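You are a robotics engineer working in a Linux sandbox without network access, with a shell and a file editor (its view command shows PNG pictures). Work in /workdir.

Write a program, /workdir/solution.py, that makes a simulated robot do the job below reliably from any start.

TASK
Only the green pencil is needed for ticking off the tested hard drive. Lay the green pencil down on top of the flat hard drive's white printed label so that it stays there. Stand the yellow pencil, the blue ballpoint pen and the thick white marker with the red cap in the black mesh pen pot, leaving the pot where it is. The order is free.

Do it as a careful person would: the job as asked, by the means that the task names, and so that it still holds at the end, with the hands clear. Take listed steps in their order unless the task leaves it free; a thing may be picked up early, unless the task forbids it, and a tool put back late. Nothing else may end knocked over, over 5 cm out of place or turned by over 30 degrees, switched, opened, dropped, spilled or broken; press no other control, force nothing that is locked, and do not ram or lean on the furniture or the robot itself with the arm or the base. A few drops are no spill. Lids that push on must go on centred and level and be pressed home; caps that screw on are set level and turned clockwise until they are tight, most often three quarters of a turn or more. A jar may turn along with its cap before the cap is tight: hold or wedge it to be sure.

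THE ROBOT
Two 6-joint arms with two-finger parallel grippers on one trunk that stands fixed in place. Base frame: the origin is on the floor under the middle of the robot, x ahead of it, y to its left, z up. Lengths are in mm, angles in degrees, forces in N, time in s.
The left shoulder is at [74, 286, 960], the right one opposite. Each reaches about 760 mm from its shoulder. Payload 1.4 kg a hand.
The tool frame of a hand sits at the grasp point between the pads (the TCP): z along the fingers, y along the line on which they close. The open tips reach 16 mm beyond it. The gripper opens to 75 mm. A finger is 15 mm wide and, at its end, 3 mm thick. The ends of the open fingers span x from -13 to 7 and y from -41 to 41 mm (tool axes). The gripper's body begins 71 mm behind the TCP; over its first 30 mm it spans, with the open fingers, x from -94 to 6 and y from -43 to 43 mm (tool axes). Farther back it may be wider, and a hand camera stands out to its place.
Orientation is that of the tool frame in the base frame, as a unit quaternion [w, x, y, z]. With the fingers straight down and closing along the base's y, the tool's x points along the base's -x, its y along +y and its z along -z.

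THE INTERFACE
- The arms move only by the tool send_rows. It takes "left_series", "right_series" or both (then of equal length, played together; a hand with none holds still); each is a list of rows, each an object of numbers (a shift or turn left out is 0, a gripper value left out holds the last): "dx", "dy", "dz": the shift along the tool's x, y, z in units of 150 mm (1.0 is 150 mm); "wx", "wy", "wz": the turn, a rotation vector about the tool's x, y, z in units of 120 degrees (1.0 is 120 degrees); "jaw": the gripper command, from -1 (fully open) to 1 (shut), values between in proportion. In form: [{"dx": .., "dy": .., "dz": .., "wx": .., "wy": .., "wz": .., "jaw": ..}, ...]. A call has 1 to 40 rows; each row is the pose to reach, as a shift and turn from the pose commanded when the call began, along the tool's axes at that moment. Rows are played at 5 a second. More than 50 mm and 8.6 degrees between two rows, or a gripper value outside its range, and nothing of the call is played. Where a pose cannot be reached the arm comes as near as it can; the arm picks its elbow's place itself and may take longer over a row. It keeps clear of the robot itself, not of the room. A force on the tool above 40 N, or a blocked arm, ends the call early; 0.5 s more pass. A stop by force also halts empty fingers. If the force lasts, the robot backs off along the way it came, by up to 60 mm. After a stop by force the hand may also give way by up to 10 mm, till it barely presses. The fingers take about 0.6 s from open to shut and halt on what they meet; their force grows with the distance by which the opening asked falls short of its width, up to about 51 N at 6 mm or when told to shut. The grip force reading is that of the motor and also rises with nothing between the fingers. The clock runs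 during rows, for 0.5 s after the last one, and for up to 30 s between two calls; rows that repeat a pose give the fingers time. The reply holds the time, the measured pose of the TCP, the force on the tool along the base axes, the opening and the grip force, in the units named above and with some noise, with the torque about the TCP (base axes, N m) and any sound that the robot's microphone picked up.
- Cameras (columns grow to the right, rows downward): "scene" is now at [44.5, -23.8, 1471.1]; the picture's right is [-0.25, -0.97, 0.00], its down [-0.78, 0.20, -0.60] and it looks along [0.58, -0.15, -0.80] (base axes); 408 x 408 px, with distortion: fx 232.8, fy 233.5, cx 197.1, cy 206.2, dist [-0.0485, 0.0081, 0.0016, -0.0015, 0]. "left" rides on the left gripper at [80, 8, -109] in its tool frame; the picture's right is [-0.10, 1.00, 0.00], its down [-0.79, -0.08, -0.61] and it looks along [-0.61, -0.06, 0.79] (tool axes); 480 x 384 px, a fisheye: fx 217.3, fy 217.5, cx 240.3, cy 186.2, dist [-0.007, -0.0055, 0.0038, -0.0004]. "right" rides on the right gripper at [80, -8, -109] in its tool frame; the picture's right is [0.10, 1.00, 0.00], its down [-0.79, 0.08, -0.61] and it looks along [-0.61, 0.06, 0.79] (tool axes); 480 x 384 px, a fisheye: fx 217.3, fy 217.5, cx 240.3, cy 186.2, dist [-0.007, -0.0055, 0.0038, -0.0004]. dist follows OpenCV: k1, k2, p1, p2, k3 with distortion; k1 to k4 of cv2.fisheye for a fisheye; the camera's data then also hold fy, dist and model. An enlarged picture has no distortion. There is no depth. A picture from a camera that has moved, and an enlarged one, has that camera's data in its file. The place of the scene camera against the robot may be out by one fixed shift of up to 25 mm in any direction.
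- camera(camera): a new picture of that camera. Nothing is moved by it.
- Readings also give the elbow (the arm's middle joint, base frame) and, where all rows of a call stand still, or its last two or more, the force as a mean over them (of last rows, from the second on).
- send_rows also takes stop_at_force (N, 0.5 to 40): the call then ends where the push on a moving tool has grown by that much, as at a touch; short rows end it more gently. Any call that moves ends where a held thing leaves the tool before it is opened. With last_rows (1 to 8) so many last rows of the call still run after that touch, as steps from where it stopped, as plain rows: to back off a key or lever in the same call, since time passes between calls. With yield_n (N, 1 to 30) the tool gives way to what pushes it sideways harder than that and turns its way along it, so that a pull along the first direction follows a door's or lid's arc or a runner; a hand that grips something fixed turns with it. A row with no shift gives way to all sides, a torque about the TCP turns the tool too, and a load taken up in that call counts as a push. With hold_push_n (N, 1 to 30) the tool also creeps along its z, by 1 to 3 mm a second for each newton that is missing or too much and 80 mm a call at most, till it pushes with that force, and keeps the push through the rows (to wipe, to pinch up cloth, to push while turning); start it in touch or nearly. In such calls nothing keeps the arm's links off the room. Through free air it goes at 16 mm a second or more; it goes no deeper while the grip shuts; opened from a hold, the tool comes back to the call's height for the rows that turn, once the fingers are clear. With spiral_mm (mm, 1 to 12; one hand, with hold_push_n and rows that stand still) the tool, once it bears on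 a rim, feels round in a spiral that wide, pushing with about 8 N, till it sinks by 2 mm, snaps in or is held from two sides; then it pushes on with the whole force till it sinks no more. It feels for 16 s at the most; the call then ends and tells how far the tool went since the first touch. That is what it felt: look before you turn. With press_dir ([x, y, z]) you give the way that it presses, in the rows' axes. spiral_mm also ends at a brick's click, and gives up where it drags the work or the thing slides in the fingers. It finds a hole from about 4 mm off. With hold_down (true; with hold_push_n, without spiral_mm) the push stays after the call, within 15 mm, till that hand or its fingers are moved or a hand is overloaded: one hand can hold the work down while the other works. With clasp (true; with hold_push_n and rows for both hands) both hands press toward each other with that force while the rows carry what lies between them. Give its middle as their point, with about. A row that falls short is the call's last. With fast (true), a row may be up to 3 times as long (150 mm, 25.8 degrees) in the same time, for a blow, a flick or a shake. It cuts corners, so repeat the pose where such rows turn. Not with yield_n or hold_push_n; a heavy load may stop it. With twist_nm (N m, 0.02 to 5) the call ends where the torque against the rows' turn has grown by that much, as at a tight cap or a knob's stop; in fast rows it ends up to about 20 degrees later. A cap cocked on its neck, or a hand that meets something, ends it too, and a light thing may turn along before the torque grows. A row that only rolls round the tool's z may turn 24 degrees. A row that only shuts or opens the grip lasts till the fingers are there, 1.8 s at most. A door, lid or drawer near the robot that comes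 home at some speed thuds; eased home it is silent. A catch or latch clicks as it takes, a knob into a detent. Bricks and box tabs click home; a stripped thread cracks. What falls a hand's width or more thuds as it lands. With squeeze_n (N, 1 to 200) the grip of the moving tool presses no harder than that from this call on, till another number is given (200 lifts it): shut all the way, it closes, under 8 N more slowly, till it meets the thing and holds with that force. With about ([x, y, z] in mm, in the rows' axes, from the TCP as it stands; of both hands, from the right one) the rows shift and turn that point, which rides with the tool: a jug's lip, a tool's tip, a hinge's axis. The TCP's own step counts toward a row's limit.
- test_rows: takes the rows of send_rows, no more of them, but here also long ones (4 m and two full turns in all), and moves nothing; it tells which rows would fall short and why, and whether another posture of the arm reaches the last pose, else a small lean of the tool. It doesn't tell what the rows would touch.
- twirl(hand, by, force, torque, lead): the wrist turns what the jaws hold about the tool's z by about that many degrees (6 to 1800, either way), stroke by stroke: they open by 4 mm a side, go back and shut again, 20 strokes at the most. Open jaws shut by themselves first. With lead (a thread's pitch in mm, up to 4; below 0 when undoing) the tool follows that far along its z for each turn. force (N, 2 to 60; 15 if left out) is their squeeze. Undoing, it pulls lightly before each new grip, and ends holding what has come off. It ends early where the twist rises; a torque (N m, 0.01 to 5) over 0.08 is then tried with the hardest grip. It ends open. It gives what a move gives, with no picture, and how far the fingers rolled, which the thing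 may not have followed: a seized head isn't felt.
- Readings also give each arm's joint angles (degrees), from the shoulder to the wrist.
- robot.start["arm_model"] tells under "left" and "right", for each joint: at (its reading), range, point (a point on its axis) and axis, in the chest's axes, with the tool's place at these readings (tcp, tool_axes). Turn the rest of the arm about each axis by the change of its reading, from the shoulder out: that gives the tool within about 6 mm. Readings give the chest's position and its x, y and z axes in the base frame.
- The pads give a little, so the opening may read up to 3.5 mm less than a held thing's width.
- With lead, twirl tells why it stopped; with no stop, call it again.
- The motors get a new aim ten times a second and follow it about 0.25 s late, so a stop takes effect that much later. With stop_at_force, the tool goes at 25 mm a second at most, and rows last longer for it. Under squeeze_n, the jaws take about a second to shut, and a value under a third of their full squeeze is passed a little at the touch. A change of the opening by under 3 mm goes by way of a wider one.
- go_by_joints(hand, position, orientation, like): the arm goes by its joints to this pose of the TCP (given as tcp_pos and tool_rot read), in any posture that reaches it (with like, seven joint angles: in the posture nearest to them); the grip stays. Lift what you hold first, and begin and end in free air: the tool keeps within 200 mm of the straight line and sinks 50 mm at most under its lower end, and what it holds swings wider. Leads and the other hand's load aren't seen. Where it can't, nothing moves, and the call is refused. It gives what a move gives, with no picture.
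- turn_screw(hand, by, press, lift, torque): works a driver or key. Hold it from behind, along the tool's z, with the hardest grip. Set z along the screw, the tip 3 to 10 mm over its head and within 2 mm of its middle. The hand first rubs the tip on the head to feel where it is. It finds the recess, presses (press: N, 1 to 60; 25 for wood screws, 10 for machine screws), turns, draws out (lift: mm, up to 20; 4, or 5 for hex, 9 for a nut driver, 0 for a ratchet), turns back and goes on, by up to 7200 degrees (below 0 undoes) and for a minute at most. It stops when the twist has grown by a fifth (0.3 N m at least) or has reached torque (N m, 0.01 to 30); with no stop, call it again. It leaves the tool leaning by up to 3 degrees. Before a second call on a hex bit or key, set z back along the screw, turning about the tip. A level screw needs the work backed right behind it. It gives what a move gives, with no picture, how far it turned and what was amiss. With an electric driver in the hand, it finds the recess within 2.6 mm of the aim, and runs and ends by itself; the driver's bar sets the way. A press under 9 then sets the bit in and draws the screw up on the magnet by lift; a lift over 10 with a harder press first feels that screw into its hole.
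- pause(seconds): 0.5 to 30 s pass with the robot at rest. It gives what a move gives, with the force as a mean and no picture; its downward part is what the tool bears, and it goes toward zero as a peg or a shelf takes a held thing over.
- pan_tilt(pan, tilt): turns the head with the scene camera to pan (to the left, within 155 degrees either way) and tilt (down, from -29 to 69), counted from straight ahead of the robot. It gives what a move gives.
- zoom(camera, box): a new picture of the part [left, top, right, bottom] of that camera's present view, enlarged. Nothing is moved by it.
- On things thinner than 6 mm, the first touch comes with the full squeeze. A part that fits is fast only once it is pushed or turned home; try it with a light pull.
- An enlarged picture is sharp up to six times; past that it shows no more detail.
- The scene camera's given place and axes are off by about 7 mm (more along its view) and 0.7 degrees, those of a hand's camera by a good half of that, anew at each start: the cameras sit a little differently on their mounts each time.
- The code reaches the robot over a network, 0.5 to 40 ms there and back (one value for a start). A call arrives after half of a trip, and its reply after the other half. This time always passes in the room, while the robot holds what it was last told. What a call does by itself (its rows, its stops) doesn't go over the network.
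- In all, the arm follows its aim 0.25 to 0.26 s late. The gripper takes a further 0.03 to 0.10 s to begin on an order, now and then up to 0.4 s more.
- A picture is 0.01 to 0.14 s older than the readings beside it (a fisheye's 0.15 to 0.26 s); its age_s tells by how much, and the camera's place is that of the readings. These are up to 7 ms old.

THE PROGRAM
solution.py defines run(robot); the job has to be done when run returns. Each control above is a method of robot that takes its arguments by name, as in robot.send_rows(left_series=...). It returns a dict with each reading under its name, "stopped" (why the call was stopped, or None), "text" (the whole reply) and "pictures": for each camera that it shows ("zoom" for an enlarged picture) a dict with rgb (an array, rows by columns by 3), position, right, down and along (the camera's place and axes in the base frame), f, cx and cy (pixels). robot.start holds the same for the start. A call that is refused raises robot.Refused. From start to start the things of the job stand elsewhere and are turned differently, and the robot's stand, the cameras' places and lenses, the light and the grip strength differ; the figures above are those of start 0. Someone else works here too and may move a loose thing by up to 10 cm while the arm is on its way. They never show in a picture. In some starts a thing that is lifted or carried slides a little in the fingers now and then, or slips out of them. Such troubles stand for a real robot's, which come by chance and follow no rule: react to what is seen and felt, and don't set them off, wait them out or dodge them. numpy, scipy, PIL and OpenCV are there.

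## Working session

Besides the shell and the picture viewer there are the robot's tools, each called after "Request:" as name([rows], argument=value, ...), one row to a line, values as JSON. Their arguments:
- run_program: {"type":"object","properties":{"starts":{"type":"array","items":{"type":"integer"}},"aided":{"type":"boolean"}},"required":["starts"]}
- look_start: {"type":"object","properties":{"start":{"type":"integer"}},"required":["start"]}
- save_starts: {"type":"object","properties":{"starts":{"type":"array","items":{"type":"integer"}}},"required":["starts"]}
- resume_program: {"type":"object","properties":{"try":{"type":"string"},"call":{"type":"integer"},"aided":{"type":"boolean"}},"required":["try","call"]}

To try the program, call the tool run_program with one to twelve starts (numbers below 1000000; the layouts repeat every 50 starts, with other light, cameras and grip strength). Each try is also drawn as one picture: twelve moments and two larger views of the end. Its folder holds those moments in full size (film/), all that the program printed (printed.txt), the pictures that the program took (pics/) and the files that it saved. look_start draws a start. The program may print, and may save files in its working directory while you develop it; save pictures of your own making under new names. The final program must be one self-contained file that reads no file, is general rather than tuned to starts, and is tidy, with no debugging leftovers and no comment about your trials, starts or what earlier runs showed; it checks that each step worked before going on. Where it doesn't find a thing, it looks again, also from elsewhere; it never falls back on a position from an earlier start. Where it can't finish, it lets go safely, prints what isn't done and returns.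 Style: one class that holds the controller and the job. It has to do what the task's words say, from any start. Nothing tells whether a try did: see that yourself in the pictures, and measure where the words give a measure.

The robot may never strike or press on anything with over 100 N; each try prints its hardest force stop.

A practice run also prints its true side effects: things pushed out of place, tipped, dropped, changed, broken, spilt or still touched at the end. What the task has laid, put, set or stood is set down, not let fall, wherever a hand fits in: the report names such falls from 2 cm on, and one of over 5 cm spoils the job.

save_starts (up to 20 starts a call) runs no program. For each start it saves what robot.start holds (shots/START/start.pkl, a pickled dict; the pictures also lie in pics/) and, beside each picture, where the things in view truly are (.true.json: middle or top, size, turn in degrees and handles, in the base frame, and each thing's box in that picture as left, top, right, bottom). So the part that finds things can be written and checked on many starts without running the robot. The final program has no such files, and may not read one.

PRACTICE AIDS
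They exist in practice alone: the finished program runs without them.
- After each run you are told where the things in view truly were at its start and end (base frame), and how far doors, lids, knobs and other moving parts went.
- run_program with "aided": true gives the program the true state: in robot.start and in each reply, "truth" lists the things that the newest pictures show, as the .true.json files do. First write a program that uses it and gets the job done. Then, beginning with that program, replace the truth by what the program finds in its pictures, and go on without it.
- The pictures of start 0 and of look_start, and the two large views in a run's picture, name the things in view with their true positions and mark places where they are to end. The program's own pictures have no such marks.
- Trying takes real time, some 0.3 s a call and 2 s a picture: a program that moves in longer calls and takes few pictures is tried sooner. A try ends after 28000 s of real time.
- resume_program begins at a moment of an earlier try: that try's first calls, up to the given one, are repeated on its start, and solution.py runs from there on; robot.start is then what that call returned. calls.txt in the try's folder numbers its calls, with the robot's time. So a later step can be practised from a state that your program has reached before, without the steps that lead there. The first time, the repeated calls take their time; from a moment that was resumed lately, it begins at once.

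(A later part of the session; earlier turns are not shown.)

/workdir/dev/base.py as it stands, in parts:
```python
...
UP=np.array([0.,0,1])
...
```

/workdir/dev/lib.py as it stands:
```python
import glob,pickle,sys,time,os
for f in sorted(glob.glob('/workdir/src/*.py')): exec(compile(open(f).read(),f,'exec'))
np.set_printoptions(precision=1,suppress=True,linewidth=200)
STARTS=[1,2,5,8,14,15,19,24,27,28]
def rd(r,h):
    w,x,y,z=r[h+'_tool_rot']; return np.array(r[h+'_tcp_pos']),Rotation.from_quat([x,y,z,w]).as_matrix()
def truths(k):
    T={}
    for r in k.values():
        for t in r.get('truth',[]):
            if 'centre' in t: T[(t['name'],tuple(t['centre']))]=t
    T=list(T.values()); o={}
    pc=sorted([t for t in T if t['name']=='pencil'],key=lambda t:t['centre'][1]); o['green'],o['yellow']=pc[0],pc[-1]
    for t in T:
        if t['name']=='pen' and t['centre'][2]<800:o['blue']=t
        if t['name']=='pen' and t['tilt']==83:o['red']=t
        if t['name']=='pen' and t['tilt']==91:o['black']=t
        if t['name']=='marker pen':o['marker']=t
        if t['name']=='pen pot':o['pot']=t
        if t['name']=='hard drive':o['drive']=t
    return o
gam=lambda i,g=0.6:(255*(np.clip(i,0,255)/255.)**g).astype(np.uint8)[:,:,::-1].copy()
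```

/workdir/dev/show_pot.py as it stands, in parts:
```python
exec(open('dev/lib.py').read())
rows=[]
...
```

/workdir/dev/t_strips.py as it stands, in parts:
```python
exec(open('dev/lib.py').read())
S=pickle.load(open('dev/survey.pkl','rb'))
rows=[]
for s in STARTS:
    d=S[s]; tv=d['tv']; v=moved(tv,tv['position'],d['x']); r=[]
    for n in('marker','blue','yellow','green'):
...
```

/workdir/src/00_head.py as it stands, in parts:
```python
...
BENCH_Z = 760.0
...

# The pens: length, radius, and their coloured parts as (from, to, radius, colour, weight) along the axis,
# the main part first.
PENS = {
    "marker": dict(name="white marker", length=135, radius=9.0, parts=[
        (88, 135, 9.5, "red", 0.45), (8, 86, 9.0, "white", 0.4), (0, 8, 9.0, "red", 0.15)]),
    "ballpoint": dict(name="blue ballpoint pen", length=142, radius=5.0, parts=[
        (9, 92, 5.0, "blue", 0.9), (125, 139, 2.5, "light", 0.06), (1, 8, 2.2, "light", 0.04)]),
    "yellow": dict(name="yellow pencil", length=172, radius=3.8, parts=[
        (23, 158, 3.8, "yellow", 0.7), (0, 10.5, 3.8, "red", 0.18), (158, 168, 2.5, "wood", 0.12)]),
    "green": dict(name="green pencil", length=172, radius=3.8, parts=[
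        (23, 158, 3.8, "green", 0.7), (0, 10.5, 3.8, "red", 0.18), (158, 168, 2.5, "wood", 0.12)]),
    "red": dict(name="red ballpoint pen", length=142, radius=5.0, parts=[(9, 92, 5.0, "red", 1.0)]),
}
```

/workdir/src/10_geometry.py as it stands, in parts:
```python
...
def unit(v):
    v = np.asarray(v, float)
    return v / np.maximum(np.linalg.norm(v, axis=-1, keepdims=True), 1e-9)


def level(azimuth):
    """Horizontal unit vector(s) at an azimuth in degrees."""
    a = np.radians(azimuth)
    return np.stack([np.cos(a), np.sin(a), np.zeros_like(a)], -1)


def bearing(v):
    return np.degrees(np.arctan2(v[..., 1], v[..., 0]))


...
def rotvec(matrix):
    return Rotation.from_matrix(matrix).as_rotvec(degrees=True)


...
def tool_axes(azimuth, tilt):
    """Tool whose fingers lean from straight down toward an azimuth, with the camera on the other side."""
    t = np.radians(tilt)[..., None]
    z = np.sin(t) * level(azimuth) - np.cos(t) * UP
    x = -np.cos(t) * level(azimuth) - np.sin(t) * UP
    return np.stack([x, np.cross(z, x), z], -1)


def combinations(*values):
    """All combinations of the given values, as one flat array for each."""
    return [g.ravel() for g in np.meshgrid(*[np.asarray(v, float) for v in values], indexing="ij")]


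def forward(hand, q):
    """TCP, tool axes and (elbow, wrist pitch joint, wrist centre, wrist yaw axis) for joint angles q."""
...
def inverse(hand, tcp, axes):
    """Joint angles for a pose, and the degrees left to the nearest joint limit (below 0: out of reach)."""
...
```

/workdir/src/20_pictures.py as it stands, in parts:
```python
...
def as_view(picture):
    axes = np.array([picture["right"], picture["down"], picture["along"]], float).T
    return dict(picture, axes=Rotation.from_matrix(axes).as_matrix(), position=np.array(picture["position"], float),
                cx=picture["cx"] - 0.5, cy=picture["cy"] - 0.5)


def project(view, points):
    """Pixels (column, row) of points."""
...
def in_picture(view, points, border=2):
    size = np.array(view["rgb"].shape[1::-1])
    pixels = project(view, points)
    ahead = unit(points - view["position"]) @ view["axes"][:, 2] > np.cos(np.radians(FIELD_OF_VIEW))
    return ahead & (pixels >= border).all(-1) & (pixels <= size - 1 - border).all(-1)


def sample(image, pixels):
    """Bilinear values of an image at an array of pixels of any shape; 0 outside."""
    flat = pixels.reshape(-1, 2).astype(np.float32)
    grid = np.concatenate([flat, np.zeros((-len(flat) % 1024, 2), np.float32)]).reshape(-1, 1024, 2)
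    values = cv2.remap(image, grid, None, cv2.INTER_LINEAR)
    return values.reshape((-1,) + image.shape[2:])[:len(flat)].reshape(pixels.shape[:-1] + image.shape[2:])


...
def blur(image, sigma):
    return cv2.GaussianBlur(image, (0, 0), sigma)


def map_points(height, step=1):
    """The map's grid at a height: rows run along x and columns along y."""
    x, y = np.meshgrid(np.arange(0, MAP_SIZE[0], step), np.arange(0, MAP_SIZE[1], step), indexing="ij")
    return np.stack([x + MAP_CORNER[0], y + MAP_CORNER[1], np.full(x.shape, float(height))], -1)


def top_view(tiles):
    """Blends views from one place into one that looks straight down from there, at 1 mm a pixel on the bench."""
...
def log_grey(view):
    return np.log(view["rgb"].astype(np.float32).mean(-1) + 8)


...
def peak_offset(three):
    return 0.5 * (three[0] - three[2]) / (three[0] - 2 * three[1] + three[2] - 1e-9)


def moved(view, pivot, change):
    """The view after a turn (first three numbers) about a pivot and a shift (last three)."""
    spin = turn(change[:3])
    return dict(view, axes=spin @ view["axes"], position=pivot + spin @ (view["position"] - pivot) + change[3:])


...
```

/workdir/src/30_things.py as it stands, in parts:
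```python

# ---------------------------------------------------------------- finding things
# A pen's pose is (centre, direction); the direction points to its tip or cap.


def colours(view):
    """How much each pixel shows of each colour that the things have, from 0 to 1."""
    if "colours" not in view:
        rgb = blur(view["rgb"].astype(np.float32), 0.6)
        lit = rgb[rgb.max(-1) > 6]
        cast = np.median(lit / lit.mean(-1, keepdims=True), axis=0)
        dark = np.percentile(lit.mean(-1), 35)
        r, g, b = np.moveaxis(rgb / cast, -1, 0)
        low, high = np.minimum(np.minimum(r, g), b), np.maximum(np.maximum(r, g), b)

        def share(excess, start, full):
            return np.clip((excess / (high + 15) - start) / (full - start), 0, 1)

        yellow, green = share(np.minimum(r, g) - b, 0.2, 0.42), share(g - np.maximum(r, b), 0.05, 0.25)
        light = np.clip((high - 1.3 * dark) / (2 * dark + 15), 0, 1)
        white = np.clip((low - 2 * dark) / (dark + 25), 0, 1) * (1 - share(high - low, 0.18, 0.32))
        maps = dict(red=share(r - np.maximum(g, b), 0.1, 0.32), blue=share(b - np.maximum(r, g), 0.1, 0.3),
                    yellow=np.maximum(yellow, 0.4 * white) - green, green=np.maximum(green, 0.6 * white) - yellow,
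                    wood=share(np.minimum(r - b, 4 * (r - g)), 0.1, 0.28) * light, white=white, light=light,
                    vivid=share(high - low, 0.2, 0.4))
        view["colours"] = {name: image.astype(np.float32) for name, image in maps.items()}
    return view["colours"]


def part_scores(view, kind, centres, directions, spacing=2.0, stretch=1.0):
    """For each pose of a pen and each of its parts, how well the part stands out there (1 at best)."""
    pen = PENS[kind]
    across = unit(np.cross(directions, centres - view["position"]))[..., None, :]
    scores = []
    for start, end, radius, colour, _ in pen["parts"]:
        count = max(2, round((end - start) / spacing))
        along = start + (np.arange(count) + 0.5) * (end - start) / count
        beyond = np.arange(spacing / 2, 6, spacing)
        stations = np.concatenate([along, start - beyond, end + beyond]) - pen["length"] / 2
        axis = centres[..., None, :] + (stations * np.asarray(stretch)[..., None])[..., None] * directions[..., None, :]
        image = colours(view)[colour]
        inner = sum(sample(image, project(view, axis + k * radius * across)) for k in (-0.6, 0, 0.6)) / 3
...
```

View /workdir/view/pot.png

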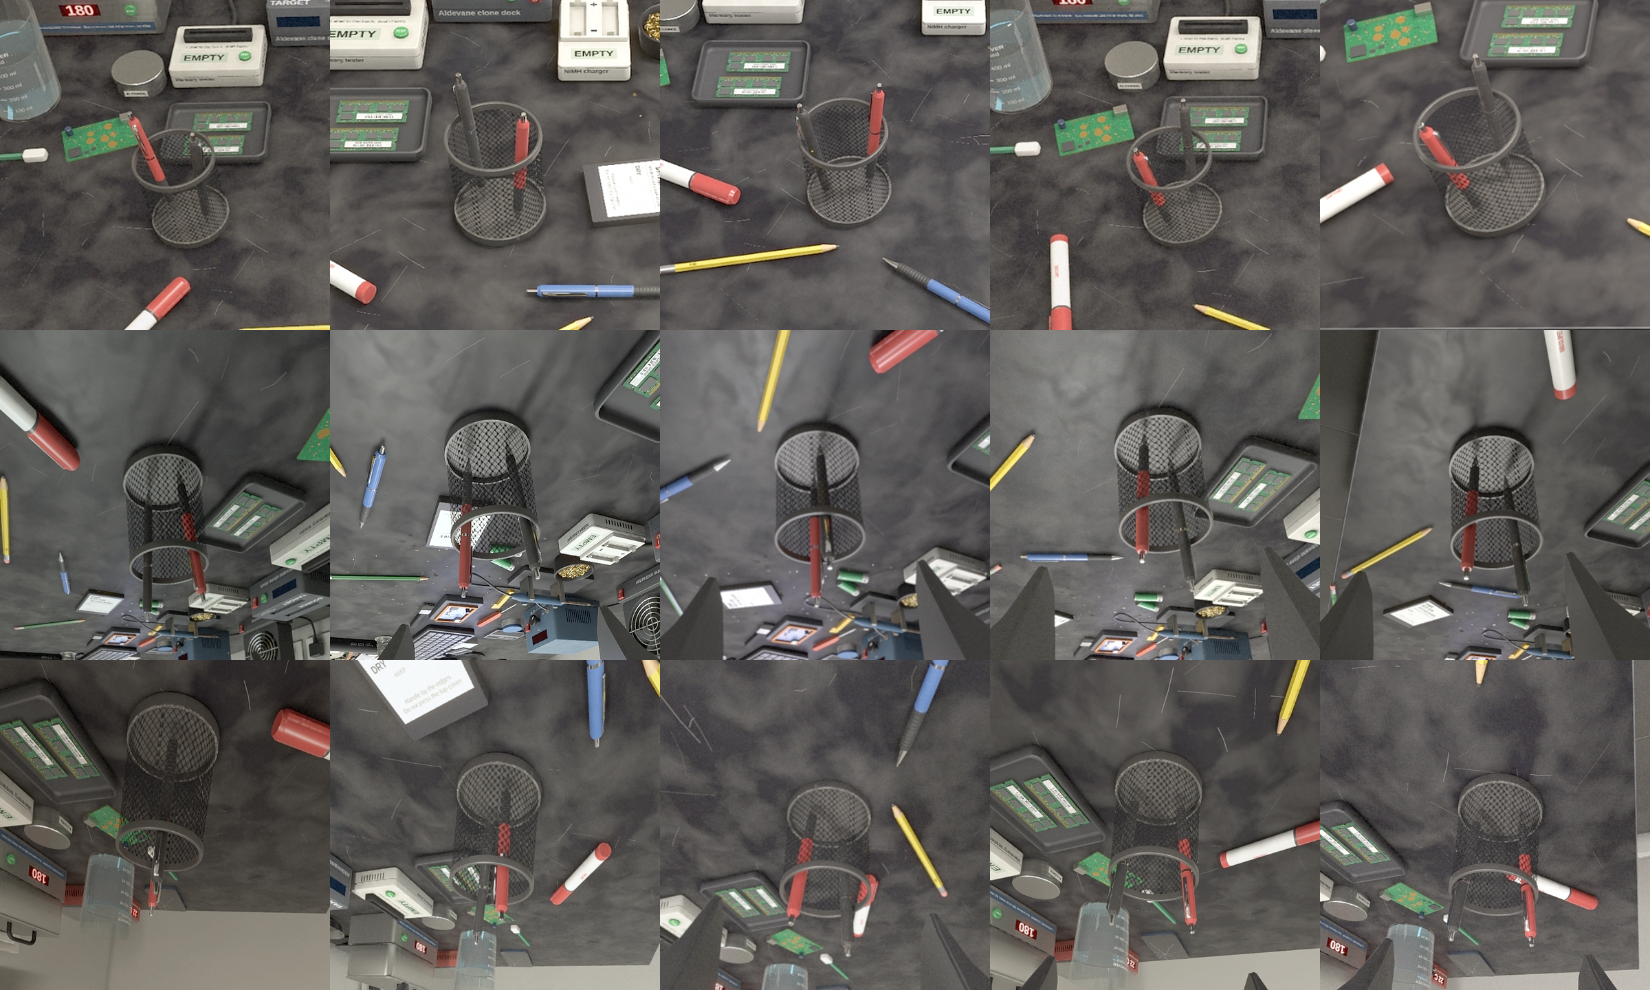

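```bash
cd /workdir && cat > dev/t_rings.py <<'EOF'
exec(open('dev/lib.py').read())
def edges(view):
    g=blur(log_grey(view),0.7); gx=cv2.Sobel(g,cv2.CV_32F,1,0)/8; gy=cv2.Sobel(g,cv2.CV_32F,0,1)/8
    n=gx*gx+gy*gy+0.02**2
    return np.dstack([(gy*gy-gx*gx)/n,-2*gx*gy/n])
def line_score(view,E,P,T,r):
    a=unit(np.cross(T,P-view['position'])); px=project(view,P); t=unit(project(view,P+T)-px); off=project(view,P+a)-px
    d=np.stack([t[...,0]**2-t[...,1]**2,2*t[...,0]*t[...,1]],-1)
    return sum((sample(E,px+k*r*off)*d).sum(-1) for k in(-1,1))/2
S=pickle.load(open('dev/survey.pkl','rb'))
A=np.arange(0,360,5.)
res={}
for s in STARTS:
    d=S[s]; tv=d['tv']; v=moved(tv,tv['position'],d['x']); E=edges(v); c=np.array(d['T']['pot']['centre'])*[1,1,0]
    for name,zs in(('rim',np.arange(850,861,1.)),('base',np.arange(760,772,1.))):
        R,Z,r=combinations(np.arange(34,43,.5),zs,np.arange(0,4,.5))
        P=c+R[:,None,None]*level(A)+Z[:,None,None]*UP
        sc=line_score(v,E,P,np.broadcast_to(level(A+90),P.shape),r[:,None,None]).mean(-1)
        res.setdefault(name,[]).append(sc); i=sc.argmax(); print(s,name,R[i],Z[i],r[i],round(float(sc[i]),2),end=' | ')
        res[name+'p']=(R,Z,r)
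    print()
for n in('rim','base'):
    m=np.mean(res[n],0); 
    for i in np.argsort(-m)[:4]: print(n,[p[i] for p in res[n+'p']],m[i].round(2),np.array(res[n])[:,i].min().round(2))
for s in STARTS[:4]: print(S[s]['T']['pot'],S[s]['T']['red'],S[s]['T']['black'],sep='\n')
EOF
python3 dev/t_rings.py
```

```text
1 rim 41.0 857.0 0.0 0.83 | 1 base 40.5 768.0 0.0 0.68 | 
2 rim 38.5 856.0 0.0 0.82 | 2 base 41.5 768.0 0.0 0.77 | 
5 rim 38.5 852.0 0.0 0.66 | 5 base 40.0 765.0 0.0 0.72 | 
8 rim 39.5 858.0 0.0 0.75 | 8 base 41.0 766.0 0.0 0.74 | 
14 rim 39.0 854.0 0.0 0.77 | 14 base 41.0 764.0 0.0 0.75 | 
15 rim 39.5 851.0 0.0 0.81 | 15 base 41.5 765.0 0.0 0.79 | 
19 rim 36.5 859.0 0.0 0.45 | 19 base 40.5 768.0 0.0 0.75 | 
24 rim 41.0 854.0 0.0 0.84 | 24 base 41.5 767.0 0.0 0.79 | 
27 rim 39.5 853.0 0.0 0.72 | 27 base 41.5 768.0 0.0 0.78 | 
28 rim 39.5 856.0 0.0 0.82 | 28 base 40.0 766.0 0.0 0.78 | 
rim [np.float64(39.0), np.float64(855.0), np.float64(0.0)] 0.65 0.21
rim [np.float64(39.5), np.float64(855.0), np.float64(0.0)] 0.64 0.18
rim [np.float64(39.0), np.float64(856.0), np.float64(0.0)] 0.64 0.22
rim [np.float64(38.5), np.float64(855.0), np.float64(0.0)] 0.64 0.22
base [np.float64(40.5), np.float64(766.0), np.float64(0.0)] 0.68 0.61
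base [np.float64(41.0), np.float64(766.0), np.float64(0.0)] 0.68 0.61
base [np.float64(41.0), np.float64(767.0), np.float64(0.0)] 0.66 0.58
base [np.float64(41.0), np.float64(766.0), np.float64(0.5)] 0.66 0.57
{'name': 'pen pot', 'centre': [617.0, -22.0, 809.0], 'size': [80.0, 80.0, 98.0], 'yaw': 174.0, 'tilt': 0, 'foot_top_z': [760.0, 858.0]}
{'name': 'pen', 'centre': [604.0, 4.0, 835.0], 'size': [142.0, 12.0, 10.0], 'yaw': -66.0, 'tilt': 83, 'foot_top_z': [763.0, 906.0]}
{'name': 'pen', 'centre': [628.0, -48.0, 835.0], 'size': [142.0, 12.0, 10.0], 'yaw': 110.0, 'tilt': 91, 'foot_top_z': [763.0, 906.0]}
{'name': 'pen pot', 'centre': [642.0, 224.0, 809.0], 'size': [80.0, 80.0, 98.0], 'yaw': 126.0, 'tilt': 0, 'foot_top_z': [760.0, 858.0]}
{'name': 'pen', 'centre': [653.0, 251.0, 835.0], 'size': [142.0, 12.0, 10.0], 'yaw': -114.0, 'tilt': 83, 'foot_top_z': [763.0, 906.0]}
{'name': 'pen', 'centre': [630.0, 199.0, 835.0], 'size': [142.0, 12.0, 10.0], 'yaw': 62.0, 'tilt': 91, 'foot_top_z': [763.0, 906.0]}
{'name': 'pen pot', 'centre': [659.0, 75.0, 809.0], 'size': [80.0, 80.0, 98.0], 'yaw': -69.0, 'tilt': 0, 'foot_top_z': [760.0, 858.0]}
{'name': 'pen', 'centre': [642.0, 52.0, 835.0], 'size': [142.0, 12.0, 10.0], 'yaw': 51.0, 'tilt': 83, 'foot_top_z': [763.0, 906.0]}
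{'name': 'pen', 'centre': [677.0, 96.0, 835.0], 'size': [142.0, 12.0, 10.0], 'yaw': -133.0, 'tilt': 91, 'foot_top_z': [763.0, 906.0]}
{'name': 'pen pot', 'centre': [557.0, 95.0, 809.0], 'size': [80.0, 80.0, 98.0], 'yaw': -9.0, 'tilt': 0, 'foot_top_z': [760.0, 858.0]}
{'name': 'pen', 'centre': [568.0, 68.0, 835.0], 'size': [142.0, 12.0, 10.0], 'yaw': 111.0, 'tilt': 83, 'foot_top_z': [763.0, 906.0]}
{'name': 'pen', 'centre': [548.0, 122.0, 835.0], 'size': [142.0, 12.0, 10.0], 'yaw': -73.0, 'tilt': 91, 'foot_top_z': [763.0, 906.0]}
```

```bash
cd /workdir && python3 - <<'EOF'
import re
h=open('src/00_head.py').read()
h=h[:h.index('# The pens:')]+'''# The pens: length, radius, and their coloured parts as (from, to, radius, colour, weight) along the axis,
# the main part first.
PENCIL_PAINT = (23, 158)
PENCIL_ENDS = [(0, 10.5, 3.8, "light", 0.15), (0, 10.5, 3.8, "red", 0.1), (158, 167, 2.5, "light", 0.05)]
PENS = {
    "marker": dict(name="white marker", length=135, radius=9.0, parts=[
        (88, 135, 9.5, "red", 0.45), (8, 86, 9.0, "white", 0.4), (0, 8, 9.0, "red", 0.15)]),
    "blue": dict(name="blue ballpoint pen", length=142, radius=5.0, parts=[
        (9, 92, 5.0, "blue", 0.75), (94, 130, 4.8, "outline", 0.2), (1, 8, 2.2, "light", 0.05)]),
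    "yellow": dict(name="yellow pencil", length=172, radius=3.8, parts=[
        (*PENCIL_PAINT, 3.8, "yellow", 0.7), *PENCIL_ENDS]),
    "green": dict(name="green pencil", length=172, radius=3.8, parts=[
        (*PENCIL_PAINT, 3.8, "green", 0.7), *PENCIL_ENDS]),
    "red": dict(name="red ballpoint pen", length=142, radius=5.0, parts=[(9, 92, 5.0, "red", 1.0)]),
    "black": dict(name="black ballpoint pen", length=142, radius=5.0, parts=[
        (10, 124, 5.0, "outline", 0.85), (1, 8, 2.2, "light", 0.15)]),
}

# The pot and the drive.
POT_FLOOR, POT_RIM, POT_INSIDE, POT_OUTSIDE = BENCH_Z + 4, BENCH_Z + 98, 37.0, 41.0
POT_RINGS = ((39.5, BENCH_Z + 95), (40.5, BENCH_Z + 6))
DRIVE_TOP, DRIVE_SIZE, LABEL_SIZE = BENCH_Z + 9.5, np.array([112.0, 72.0]), np.array([76.0, 60.0])
'''
open('src/00_head.py','w').write(h)
open('src/30_things.py','w').write('''

# ---------------------------------------------------------------- finding things
# A pen's pose is (centre, direction); the direction points to its tip or cap.


def edge_field(grey):
    """The run of the edges in an image, as (cos, sin) of twice their angle, fading where they are weak."""
    across, down = (cv2.Sobel(blur(grey, 0.7), cv2.CV_32F, *order) / 8 for order in ((1, 0), (0, 1)))
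    return np.dstack([down ** 2 - across ** 2, -2 * across * down]) / (across ** 2 + down ** 2 + 4e-4)[..., None]


def doubled(v):
    v = unit(v)
    return np.stack([v[..., 0] ** 2 - v[..., 1] ** 2, 2 * v[..., 0] * v[..., 1]], -1)


def colours(view):
    """How much each pixel shows of each colour that the things have, from 0 to 1."""
    if "colours" not in view:
        rgb = blur(view["rgb"].astype(np.float32), 0.6)
        lit = rgb[rgb.max(-1) > 6]
        cast = np.median(lit / lit.mean(-1, keepdims=True), axis=0) ** 0.6
        dark = min(np.percentile(lit.mean(-1), 35), 70)
        r, g, b = np.moveaxis(rgb / cast, -1, 0)
        low, high = np.minimum(np.minimum(r, g), b), np.maximum(np.maximum(r, g), b)

        def share(excess, start, full):
            return np.clip((excess / (high + 15) - start) / (full - start), 0, 1)

        maps = dict(red=share(r - np.maximum(g, b) - (g - b).clip(0), 0.06, 0.26),
                    yellow=share(np.minimum(r, g) - b - (g - r).clip(0), 0.18, 0.38),
                    green=share(g - np.maximum(r, b), 0.05, 0.22), blue=share(b - np.maximum(r, g), 0.09, 0.24),
                    white=np.clip((low - 1.8 * dark) / (dark + 20), 0, 1) * (1 - share(high - low, 0.2, 0.32)),
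                    light=np.clip((high - 1.4 * dark) / (1.5 * dark + 15), 0, 1), vivid=share(high - low, 0.2, 0.4),
                    outline=edge_field(log_grey(view)))
        view["colours"] = {name: image.astype(np.float32) for name, image in maps.items()}
    return view["colours"]


def part_scores(view, kind, centres, directions, spacing=2.0):
    """For each pose of a pen and each of its parts, how well the part stands out there (1 at best)."""
    pen, maps = PENS[kind], colours(view)
    sideways = unit(np.cross(directions, centres - view["position"]))[..., None, :]
    scores = []
    for start, end, radius, colour, _ in pen["parts"]:
        count = max(2, round((end - start) / spacing))
        beyond = np.arange(spacing / 2, 6, spacing)
        along = start + (np.arange(count) + 0.5) * (end - start) / count
        stations = np.concatenate([along, start - beyond, end + beyond]) - pen["length"] / 2
        axis = centres[..., None, :] + stations[:, None] * directions[..., None, :]
        middle = project(view, axis)
        side = project(view, axis + sideways) - middle

        def strips(name, offsets):
            return np.stack([sample(maps[name], middle + offset * side) for offset in offsets])

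        if colour == "outline":
            run = doubled(middle[..., count - 1:count, :] - middle[..., :1, :])
            scores.append((strips(colour, (-radius, radius)) * run).sum(-1).mean(0)[..., :count].mean(-1))
            continue
        inner = strips(colour, np.array([-0.65, 0, 0.65]) * radius)
        if colour not in ("white", "light"):
            glare = strips("white", np.array([-0.65, 0, 0.65]) * radius)
            inner = np.maximum(inner, glare * np.maximum(inner.max(0), 0.25 * (colour == "green")))
        inner, outer = inner.mean(0), strips(colour, (-radius - 2.5, radius + 2.5)).mean(0)
        spill = inner[..., count:].sum(-1) * spacing / (end - start) * (0.6 if colour != "light" else 0)
        scores.append((inner - outer)[..., :count].mean(-1) - spill)
    return np.stack(scores, -1)


def pen_score(views, kind, centres, directions, spacing=2.0):
    weights = [part[4] for part in PENS[kind]["parts"]]
    return sum(part_scores(view, kind, centres, directions, spacing) @ weights for view in views) / len(views)


def climb(score, start, steps, rounds=6):
    """Pattern search for the greatest score(rows of parameters), with shrinking steps."""
    best, steps = np.array(start, float), np.array(steps, float)
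    pattern = np.stack(combinations(*[(0, -1, 1)] * len(best)), -1)
    for _ in range(rounds):
        for _ in range(6):
            values = score(best + pattern * steps)
            best = best + pattern[values.argmax()] * steps
            if values.argmax() == 0:
                break
        steps = steps * 0.6
    return best, values.max()


def settle_lying_pen(view, kind, centre, heading):
    """The best fit of a lying pen near a guess: a dict of centre, direction, score and the parts' scores."""
    def place(x):
        return centre + x[..., :1] * level(heading) + x[..., 1:2] * level(heading + 90), level(heading + x[..., 2])

    x, score = climb(lambda x: pen_score([view], kind, *place(x)), np.zeros(3), [2, 1, 1.2])
    return dict(centre=place(x)[0], direction=place(x)[1], score=score, parts=part_scores(view, kind, *place(x)))


def find_lying_pen(view, kind, floor=BENCH_Z):
    """The pen as it lies on a level surface, or None."""
    pen = PENS[kind]
    start, end, _, colour, _ = pen["parts"][0]
    image = colours(view)[colour]
    seeds = map_points(floor + pen["radius"], 2).reshape(-1, 3)
    seeds = seeds[sample(image, project(view, seeds)) > 0.3]
    if len(seeds) == 0:
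        return None
    flanks = [sum(sample(image, project(view, seeds + side * (pen["radius"] + 4) * level(angle))) for side in (-1, 1))
              for angle in (0, 45, 90, 135)]
    ridge = sample(image, project(view, seeds)) - np.min(flanks, 0) / 2
    seeds = seeds[np.argsort(-ridge)[:3000:2]]
    angles = np.arange(0, 360, 4.0)
    centres = seeds[:, None] + level(angles) * (pen["length"] - start - end) / 2
    scores = pen_score([view], kind, centres, np.broadcast_to(level(angles), centres.shape), spacing=11.0)
    fits = []
    for _ in range(5):
        i, j = np.unravel_index(scores.argmax(), scores.shape)
        scores[(np.linalg.norm(centres - centres[i, j], axis=-1) < 25) & (level(angles) @ level(angles[j]) > 0)] = -1
        fits.append(settle_lying_pen(view, kind, centres[i, j], angles[j]))
    fits = [fit for fit in fits if fit["score"] > 0.45 and fit["parts"][1:].max() > 0.15]
    return max(fits, key=lambda fit: fit["score"], default=None)


def pencil_scale(view, pencil):
    """How long the pencil's painted part looks, as a share of its true length."""
    ends = []
    for station, inward in zip(PENCIL_PAINT, (1, -1)):
        along = station - PENS["green"]["length"] / 2 + inward * np.arange(-5, 12, 0.1)
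        across = np.cross(UP, pencil["direction"]) * np.linspace(-1.5, 1.5, 5)[:, None, None]
        strip = pencil["centre"] + 3.3 * UP + along[:, None] * pencil["direction"] + across
        profile = sample(view["rgb"], project(view, strip)).mean(0)
        gap = np.linalg.norm(profile - profile[-50:].mean(0), axis=-1)
        rise = (gap[:-20] - gap[20:]) / (gap[20:] + 40)
        near = slice(max(rise[:90].argmax() - 5, 0), rise[:90].argmax() + 25)
        slope = (-np.gradient(gap))[near].clip(0) ** 2
        ends.append(slope @ along[near] / (slope.sum() + 1e-9))
    return (ends[1] - ends[0]) / (PENCIL_PAINT[1] - PENCIL_PAINT[0])


def find_pot(views, near=None, within=0.0):
    """The pot's middle on the bench and how well its two rings show there (1 at best)."""
    total = 0.0
    offsets = np.stack(np.meshgrid(np.arange(-44, 45.0), np.arange(-44, 45.0)), -1)
    for radius, height in POT_RINGS:
        points = map_points(height)
        band = np.exp(-0.5 * ((np.linalg.norm(offsets, axis=-1) - radius) / 1.2) ** 2)
        kernel = -doubled(offsets) * (band / band.sum())[..., None]
        for view in views:
            field = edge_field(sample(log_grey(view), project(view, points))) * in_picture(view, points)[..., None]
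            total = total + sum(cv2.filter2D(field[..., k], -1, kernel[..., k]) for k in (0, 1)) / (2 * len(views))
    points = map_points(BENCH_Z)
    if near is not None:
        total = total * (np.linalg.norm(points - near, axis=-1) <= within)
    i, j = np.unravel_index(total[1:-1, 1:-1].argmax(), np.subtract(total.shape, 2))
    shift = [peak_offset(total[i:i + 3, j + 1]), peak_offset(total[i + 1, j:j + 3]), 0]
    return points[i + 1, j + 1] + np.clip(shift, -1, 1), total[i + 1, j + 1]


def label_score(view, centres, headings):
    """How well the drive's white label fits at each pose: light just inside each of its sides, dark just outside."""
    steps = np.linspace(-0.85, 0.85, 14)
    sides = np.array([[np.roll([sign, step], axis) for step in steps] for axis in (0, 1) for sign in (-1, 1)])
    normals = np.trunc(sides)

    def brightness(colour, places):
        points = (centres[..., None, None, :] + places[..., :1] * level(headings)[..., None, None, :]
                  + places[..., 1:] * level(headings + 90)[..., None, None, :])
        return sample(colours(view)[colour], project(view, points)).mean(-1)

    inside = sum(brightness("white", sides * LABEL_SIZE / 2 - depth * normals) for depth in (0.7, 2.2)) / 2
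    outside = sum(brightness("light", sides * LABEL_SIZE / 2 + depth * normals) for depth in (1.2, 3.5)) / 2
    return ((inside - outside).mean(-1) + (inside - outside).min(-1)) / 2


def settle_label(view, centre, heading):
    """The best fit of the label near a guess: a dict of centre, heading of its long side and score."""
    x, score = climb(lambda x: label_score(view, x[..., :3] * [1, 1, 0] + DRIVE_TOP * UP, x[..., 2]),
                     [centre[0], centre[1], heading], [2, 2, 3])
    return dict(centre=np.array([x[0], x[1], DRIVE_TOP]), heading=x[2], score=score)


def find_label(view):
    """The label on the hard drive, or None."""
    points = map_points(DRIVE_TOP, 2)
    white = sample(colours(view)["white"], project(view, points))
    patches = blur(white, 10) - blur(white, 30)
    fits = []
    for i, j in np.argwhere((patches == ndimage.maximum_filter(patches, 15)) & (patches > 0.15)):
        x, y, headings = combinations(np.arange(-15, 16, 3), np.arange(-15, 16, 3), np.arange(0, 180, 6))
        centres = points[i, j] + np.stack([x, y, 0 * x], -1)
        best = label_score(view, centres, headings).argmax()
        fits.append(settle_label(view, centres[best], headings[best]))
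    return max([fit for fit in fits if fit["score"] > 0.55], key=lambda fit: fit["score"], default=None)
''')
EOF
cat > dev/t_pens.py <<'EOF'
exec(open('dev/lib.py').read())
out={}
for s in STARTS:
    k=pickle.load(open(f'runs/007_start{s}/keep.pkl','rb')); T=truths(k)
    tv=top_view([as_view(k[n]['pictures']['zoom']) for n in k if n.startswith('tile')])
    t0=time.time(); o=[];F={}
    for n in('marker','blue','yellow','green'):
        f=F[n]=find_lying_pen(tv,n)
        o.append('None' if f is None else f"{(bearing(f['direction'])-T[n]['yaw']+180)%360-180:.1f} {f['score']:.2f} {(f['parts']*10).round().astype(int)}")
    t1=time.time(); pot,ps=find_pot([tv]); t2=time.time(); lab=find_label(tv); t3=time.time()
    def res(x):
        v=moved(tv,tv['position'],x); r=[]
        for n,f in F.items():
            for e in(-40,0,40):
                px=project(tv,f['centre']+e*f['direction']); 
                r.append((project(v,np.array(T[n]['centre'])+e*level(T[n]['yaw']))-px)*(1 if e==0 else 0.4))
        r.append(project(v,np.array(T['pot']['centre']))-project(tv,pot+49*UP))
        return np.r_[np.ravel(r),x[:3]]
    r=least_squares(res,np.zeros(6)); v=moved(tv,tv['position'],r.x)
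    def truescale(P):
        q=project(v,P+np.array([[0,0,0],[1,0,0],[0,1,0.]])); return np.sqrt(abs(np.linalg.det(q[1:]-q[0])))
    sc=[pencil_scale(tv,F[n]) for n in('yellow','green')]
    ts=[truescale(np.array(T[n]['centre'])*[1,1,0]+760*UP) for n in('marker','blue','yellow','green')]
    d=np.array(T['drive']['centre']); d[2]=DRIVE_TOP
    print(s,' | '.join(o),np.round([t1-t0,t2-t1,t3-t2],1))
    print('    pot',round(ps,2),r.fun[-5:-3],'label',round(lab['score'],2),np.linalg.norm(project(v,d)-project(tv,lab['centre'])).round(1),round((lab['heading']-T['drive']['yaw']+90)%180-90,1),'scale',np.round(sc,3).tolist(),np.round(ts,3).tolist(),'fit',np.abs(r.fun).max().round(1))
    tv.pop('colours'); out[s]=dict(T=T,tv=tv,x=r.x,F=F,pot=pot,label=lab)
pickle.dump(out,open('dev/survey.pkl','wb'))
EOF
python3 dev/t_pens.py
```

```text
1 -0.7 0.68 [ 4 10  6] | 2.0 0.95 [10  9  7] | 0.3 0.80 [8 9 8 9] | 1.0 0.94 [10  9  7  9] [1.5 0.3 0.4]Traceback (most recent call last):
  File "/workdir/dev/t_pens.py", line 26, in <module>
    print('    pot',round(ps,2),r.fun[-5:-3],'label',round(lab['score'],2),np.linalg.norm(project(v,d)-project(tv,lab['centre'])).round(1),round((lab['heading']-T['drive']['yaw']+90)%180-90,1),'scale',np.round(sc,3).tolist(),np.round(ts,3).tolist(),'fit',np.abs(r.fun).max().round(1))
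                                                           ~~~^^^^^^^^^
TypeError: 'NoneType' object is not subscriptable
```

```bash
cd /workdir && cat > dev/t_dbg.py <<'EOF'
exec(open('dev/lib.py').read())
S=pickle.load(open('dev/survey.pkl','rb'))
tv=S[1]['tv']; m=colours(tv)
im=np.vstack([np.hstack([m[a][80:400,200:1000],m[b][80:400,200:1000]]) for a,b in(('red','white'),('light','blue'))])
rows=[]
for s in STARTS[:8]:
    d=S[s]; tv=d['tv']; v=moved(tv,tv['position'],d['x']); t=d['T']['drive']
    a,b=np.meshgrid(np.arange(-66,66,0.66),np.arange(-50,50,0.66)); c=np.array(t['centre']); c[2]=769
    rows.append(sample(tv['rgb'],project(v,c+a[...,None]*level(t['yaw'])+b[...,None]*level(t['yaw']+90)))[:,:200])
print(t)
cv2.imwrite('view/dbg.png',np.vstack([np.dstack([im*255]*3),gam(np.hstack(rows),.8)]).astype(np.uint8))
EOF
python3 dev/t_dbg.py
```

```text
{'name': 'hard drive', 'centre': [550.0, -253.0, 764.0], 'size': [100.0, 70.0, 9.0], 'yaw': 91.0, 'tilt': 0, 'foot_top_z': [760.0, 769.0]}
```

View /workdir/view/dbg.png

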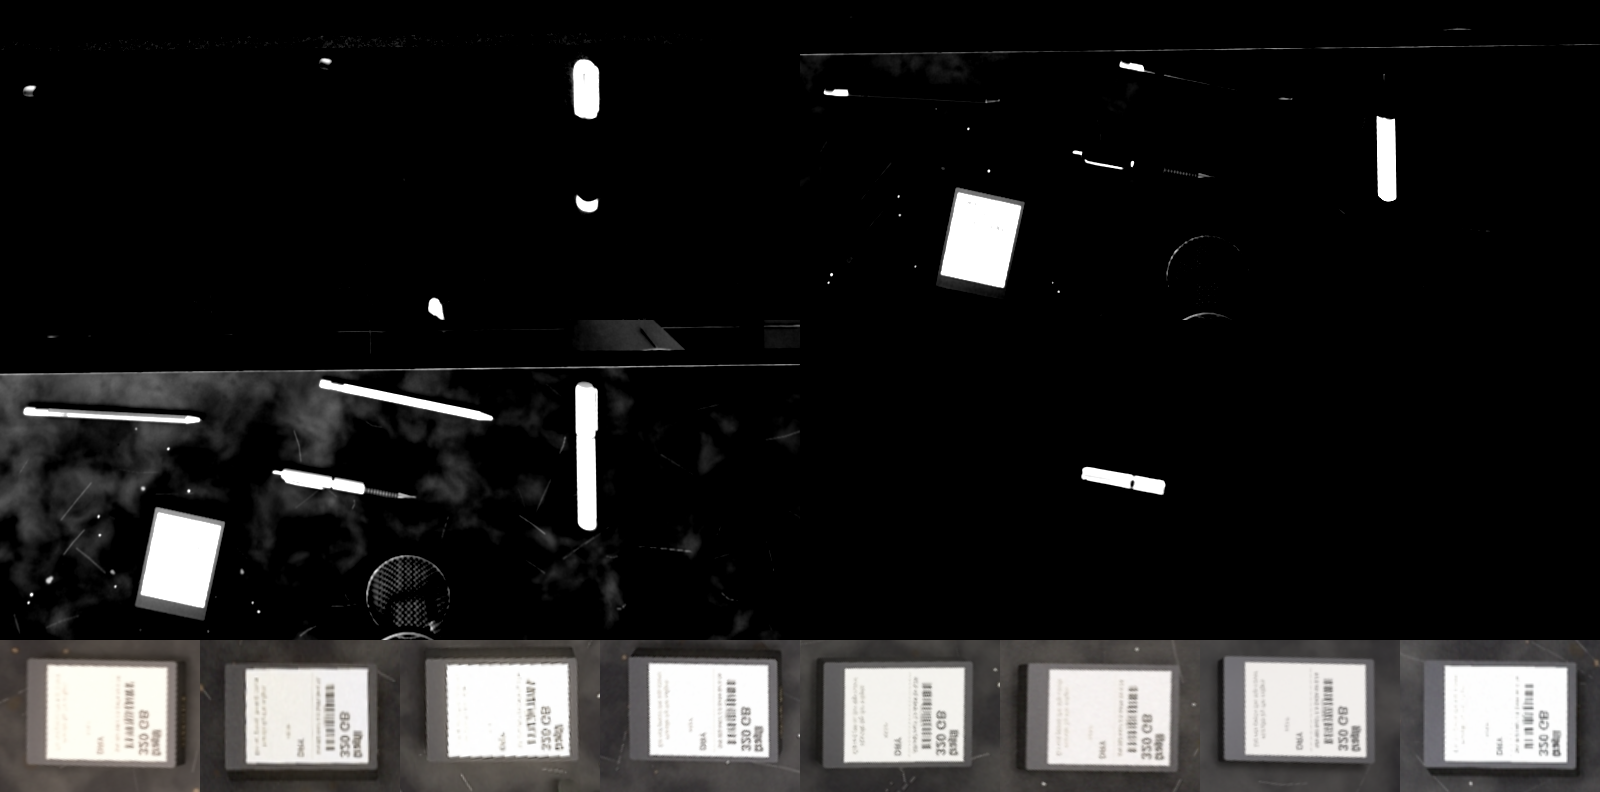

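```bash
cd /workdir && python3 - <<'EOF'
s=open('src/30_things.py').read()
s=s.replace('''        def share(excess, start, full):
            return np.clip((excess / (high + 15) - start) / (full - start), 0, 1)
''','''        def share(excess, start, full, of=np.maximum(high, blur(high, 3))):
            return np.clip((excess / (of + 15) - start) / (full - start), 0, 1)
''').replace('''red=share(r - np.maximum(g, b) - (g - b).clip(0), 0.06, 0.26)''','''red=share(r - np.maximum(g, b) - (g - b).clip(0), 0.08, 0.38)''').replace("0.05, 0.22), blue=share(b - np.maximum(r, g), 0.09, 0.24)","0.06, 0.28, high), blue=share(b - np.maximum(r, g), 0.09, 0.28)").replace("0.18, 0.38","0.18, 0.45")
s=s.replace("(-radius - 2.5, radius + 2.5)","(-radius - 3, radius + 3)")
a=s.index('    def brightness(colour, places):'); b=s.index('def settle_label')
s=s[:a]+'''    def brightness(depths):
        places = np.concatenate([sides * LABEL_SIZE / 2 - depth * normals for depth in depths], 1)
        points = (centres[..., None, None, :] + places[..., :1] * level(headings)[..., None, None, :]
                  + places[..., 1:] * level(headings + 90)[..., None, None, :])
        return sample(view["rgb"], project(view, points)).min(-1).mean(-1)

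    contrast = (brightness((0.8, 2.4)) - brightness((-0.8, -2.4))) / (brightness((2.4,)).mean(-1, keepdims=True) + 30)
    return (contrast.mean(-1) + contrast.min(-1)) / 2


'''+s[b:]
s=s.replace('fit["score"] > 0.55]','fit["score"] > 0.2]')
open('src/30_things.py','w').write(s)
h=open('src/00_head.py').read().replace("[76.0, 60.0]","[79.5, 62.5]"); open('src/00_head.py','w').write(h)
EOF
python3 dev/t_pens.py
```

```text
1 0.1 0.89 [ 9 10  8] | 1.8 0.92 [9 9 7] | 0.9 0.75 [8 8 5 7] | 1.2 0.90 [10  9  4  9] [1.4 0.3 0.8]
    pot 0.66 [-2.4 -0.5] label 0.39 3.6 0.8 scale [1.016, 1.013] [1.014, 1.011, 1.013, 1.01] fit 2.8
2 0.4 0.95 [10 10  8] | 1.0 0.91 [9 8 7] | 0.9 0.93 [10 10  4 10] | 1.0 0.93 [10  9  5 10] [1.2 0.3 0.8]
    pot 0.68 [-0.7 -0. ] label 0.56 4.3 0.8 scale [0.993, 0.999] [0.986, 0.994, 0.991, 1.002] fit 1.2
5 -1.7 0.89 [ 9 10  5] | -0.0 0.78 [9 6 5] | 0.3 0.78 [ 8 10  4 10] | 0.1 0.93 [10 10  5 10] [1.1 0.3 0.6]
    pot 0.64 [1.5 0.4] label 0.53 5.9 -0.1 scale [1.002, 0.995] [1.005, 1.0, 1.001, 0.997] fit 1.5
8 -0.2 0.93 [ 9 10  8] | -0.7 0.93 [10  8  8] | 0.3 0.91 [10 10  4 10] | 0.2 0.87 [9 9 5 9] [1.4 0.3 0.7]
    pot 0.64 [0.7 0.1] label 0.52 5.1 0.1 scale [1.009, 0.984] [1.021, 1.012, 1.017, 1.008] fit 0.9
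14 -0.2 0.92 [ 9 10  8] | 0.2 0.92 [10  9  4] | -0.7 0.94 [10 10  5 10] | -0.9 0.91 [10 10  5  8] [1.4 0.3 0.9]
    pot 0.66 [-0.9  1.6] label 0.53 2.8 -0.8 scale [1.01, 1.006] [1.013, 1.01, 1.007, 1.003] fit 1.6
15 -1.0 0.92 [ 9 10  8] | 0.6 0.92 [10  8  8] | -0.1 0.92 [10  9  4 10] | -0.4 0.93 [10 10  5  8] [1.3 0.3 0.7]
    pot 0.72 [-1.1  1. ] label 0.49 4.8 0.4 scale [0.993, 0.999] [0.987, 0.989, 0.989, 0.992] fit 1.7
19 -0.8 0.88 [ 9 10  6] | -0.9 0.95 [10  9  8] | -0.6 0.93 [10 10  5 10] | -0.2 0.93 [10  9  5 10] [1.4 0.3 1.3]
    pot 0.73 [ 0.3 -0.8] label 0.48 3.4 -0.1 scale [1.021, 1.0] [1.005, 0.999, 1.01, 1.007] fit 1.5
24 -1.7 0.90 [10 10  5] | -0.0 0.94 [10  9  7] | -0.3 0.93 [10 10  4 10] | -0.3 0.93 [10 10  5 10] [1.8 0.3 1.1]
    pot 0.66 [-0.2  0.7] label 0.53 3.3 -0.2 scale [0.996, 0.996] [0.997, 0.988, 0.994, 0.984] fit 1.5
27 -0.4 0.96 [ 9 10  9] | -0.5 0.94 [10  9  6] | 0.4 0.91 [10  9  4  9] | 0.6 0.92 [10  9  4  9] [1.2 0.3 1. ]
    pot 0.73 [-0.2  0.3] label 0.49 4.9 0.2 scale [0.998, 1.007] [0.994, 1.01, 1.005, 1.011] fit 1.0
28 -0.9 0.93 [ 9 10  9] | -0.2 0.93 [10  9  8] | 0.8 0.79 [ 8  9  5 10] | -0.6 0.86 [9 9 5 8] [1.  0.3 0.6]
    pot 0.72 [-1.1  0.2] label 0.41 2.1 -0.2 scale [1.01, 1.019] [1.005, 1.011, 1.005, 1.009] fit 2.2
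```

```bash
cd /workdir && cat > dev/exp3.py <<'EOF'
def run(robot):
    np.set_printoptions(precision=1,suppress=True)
    h='left'; S={}
    def tool():
        w,x,y,z=S['r'][h+'_tool_rot']; return np.array(S['r'][h+'_tcp_pos']),Rotation.from_quat([x,y,z,w]).as_matrix()
    def goj(p,R):
        x,y,z,w=Rotation.from_matrix(R).as_quat(); S['r']=robot.go_by_joints(hand=h,position=list(map(float,p)),orientation=[w,x,y,z]); S['aim']=(np.array(p,float),R)
        print('goj',tool()[0]-p,rotvec(tool()[1]@R.T),S['r']['t'])
    def mv(d,step=10,hold=1,jaw=None,**kw):
        p,R=S['aim']; d=np.array(d,float); n=max(1,int(np.ceil(np.linalg.norm(d)/step)))
        rows=[dict(zip(('dx','dy','dz'),map(float,R.T@d*min(k/n,1)/150))) for k in range(1,n+1+hold)]
        if jaw is not None:
            for r in rows: r['jaw']=jaw
        S['r']=r=robot.send_rows(left_series=rows,**kw); S['aim']=(p+d,R)
        print(d,'off',tool()[0]-S['aim'][0],rotvec(tool()[1]@R.T),'z',tool()[0][2],'F',r[h+'_force'],r['stopped'] or '')
    R=tool_axes(np.array(10.),np.array(10.))
    goj([490,400,900],R); goj([490,400,850],R)
    mv([0,0,-40],jaw=0.3); mv([0,0,0],hold=5)
    for d in([3,0,0],[3,0,0],[-3,0,0],[-3,0,0],[-3,0,0],[0,3,0],[0,3,0],[0,-3,0],[0,-3,0],[0,0,3],[0,0,3],[0,0,3],[0,0,-10],[0,0,-10]): mv(d)
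    for i in range(8): mv([0,0,-4])
    mv([0,0,50])
    goj([490,400,795],R)
    mv([0,0,-35],step=1,stop_at_force=6); print(S['r']['text'][:400])
    goj([490,400,810],R); goj([490,400,790],R)
    mv([0,0,0],hold=8,hold_push_n=2,press_dir=list(map(float,R.T@-UP))); print(S['r']['text'][:400])
    mv([0,0,0],hold=3); mv([0,0,30])
EOF
cat src/*.py dev/exp3.py > solution.py; grep -n "reach\|doubt" dev/reg_t.py | head; cat > dev/t_ik.py <<'EOF'
exec(open('dev/lib.py').read())
e=[]
for s in range(30):
    r=pickle.load(open(f'shots/{s}/start.pkl','rb'))
    for h in('left','right'):
        p,R=rd(r,h); q,m=inverse(h,p,R); j=np.array(r[h+'_joint angles']); p2,R2,(el,*_)=forward(h,q)
        e.append(np.r_[np.abs(p2-p).max(),np.abs(R2-R).max(),np.abs(el-r[h+'_elbow']).max(),m])
print(np.max(e,0),np.min(e,0),q,j)
EOF
python3 dev/t_ik.py
```

```text
[ 0.   0.   0.8 18.3] [0.  0.  0.2 1.4] [20.9 20.3 86.1 73.1  0.4 20.9] [20.9 20.2  0.  86.1 73.1 89.6 20.8]
```

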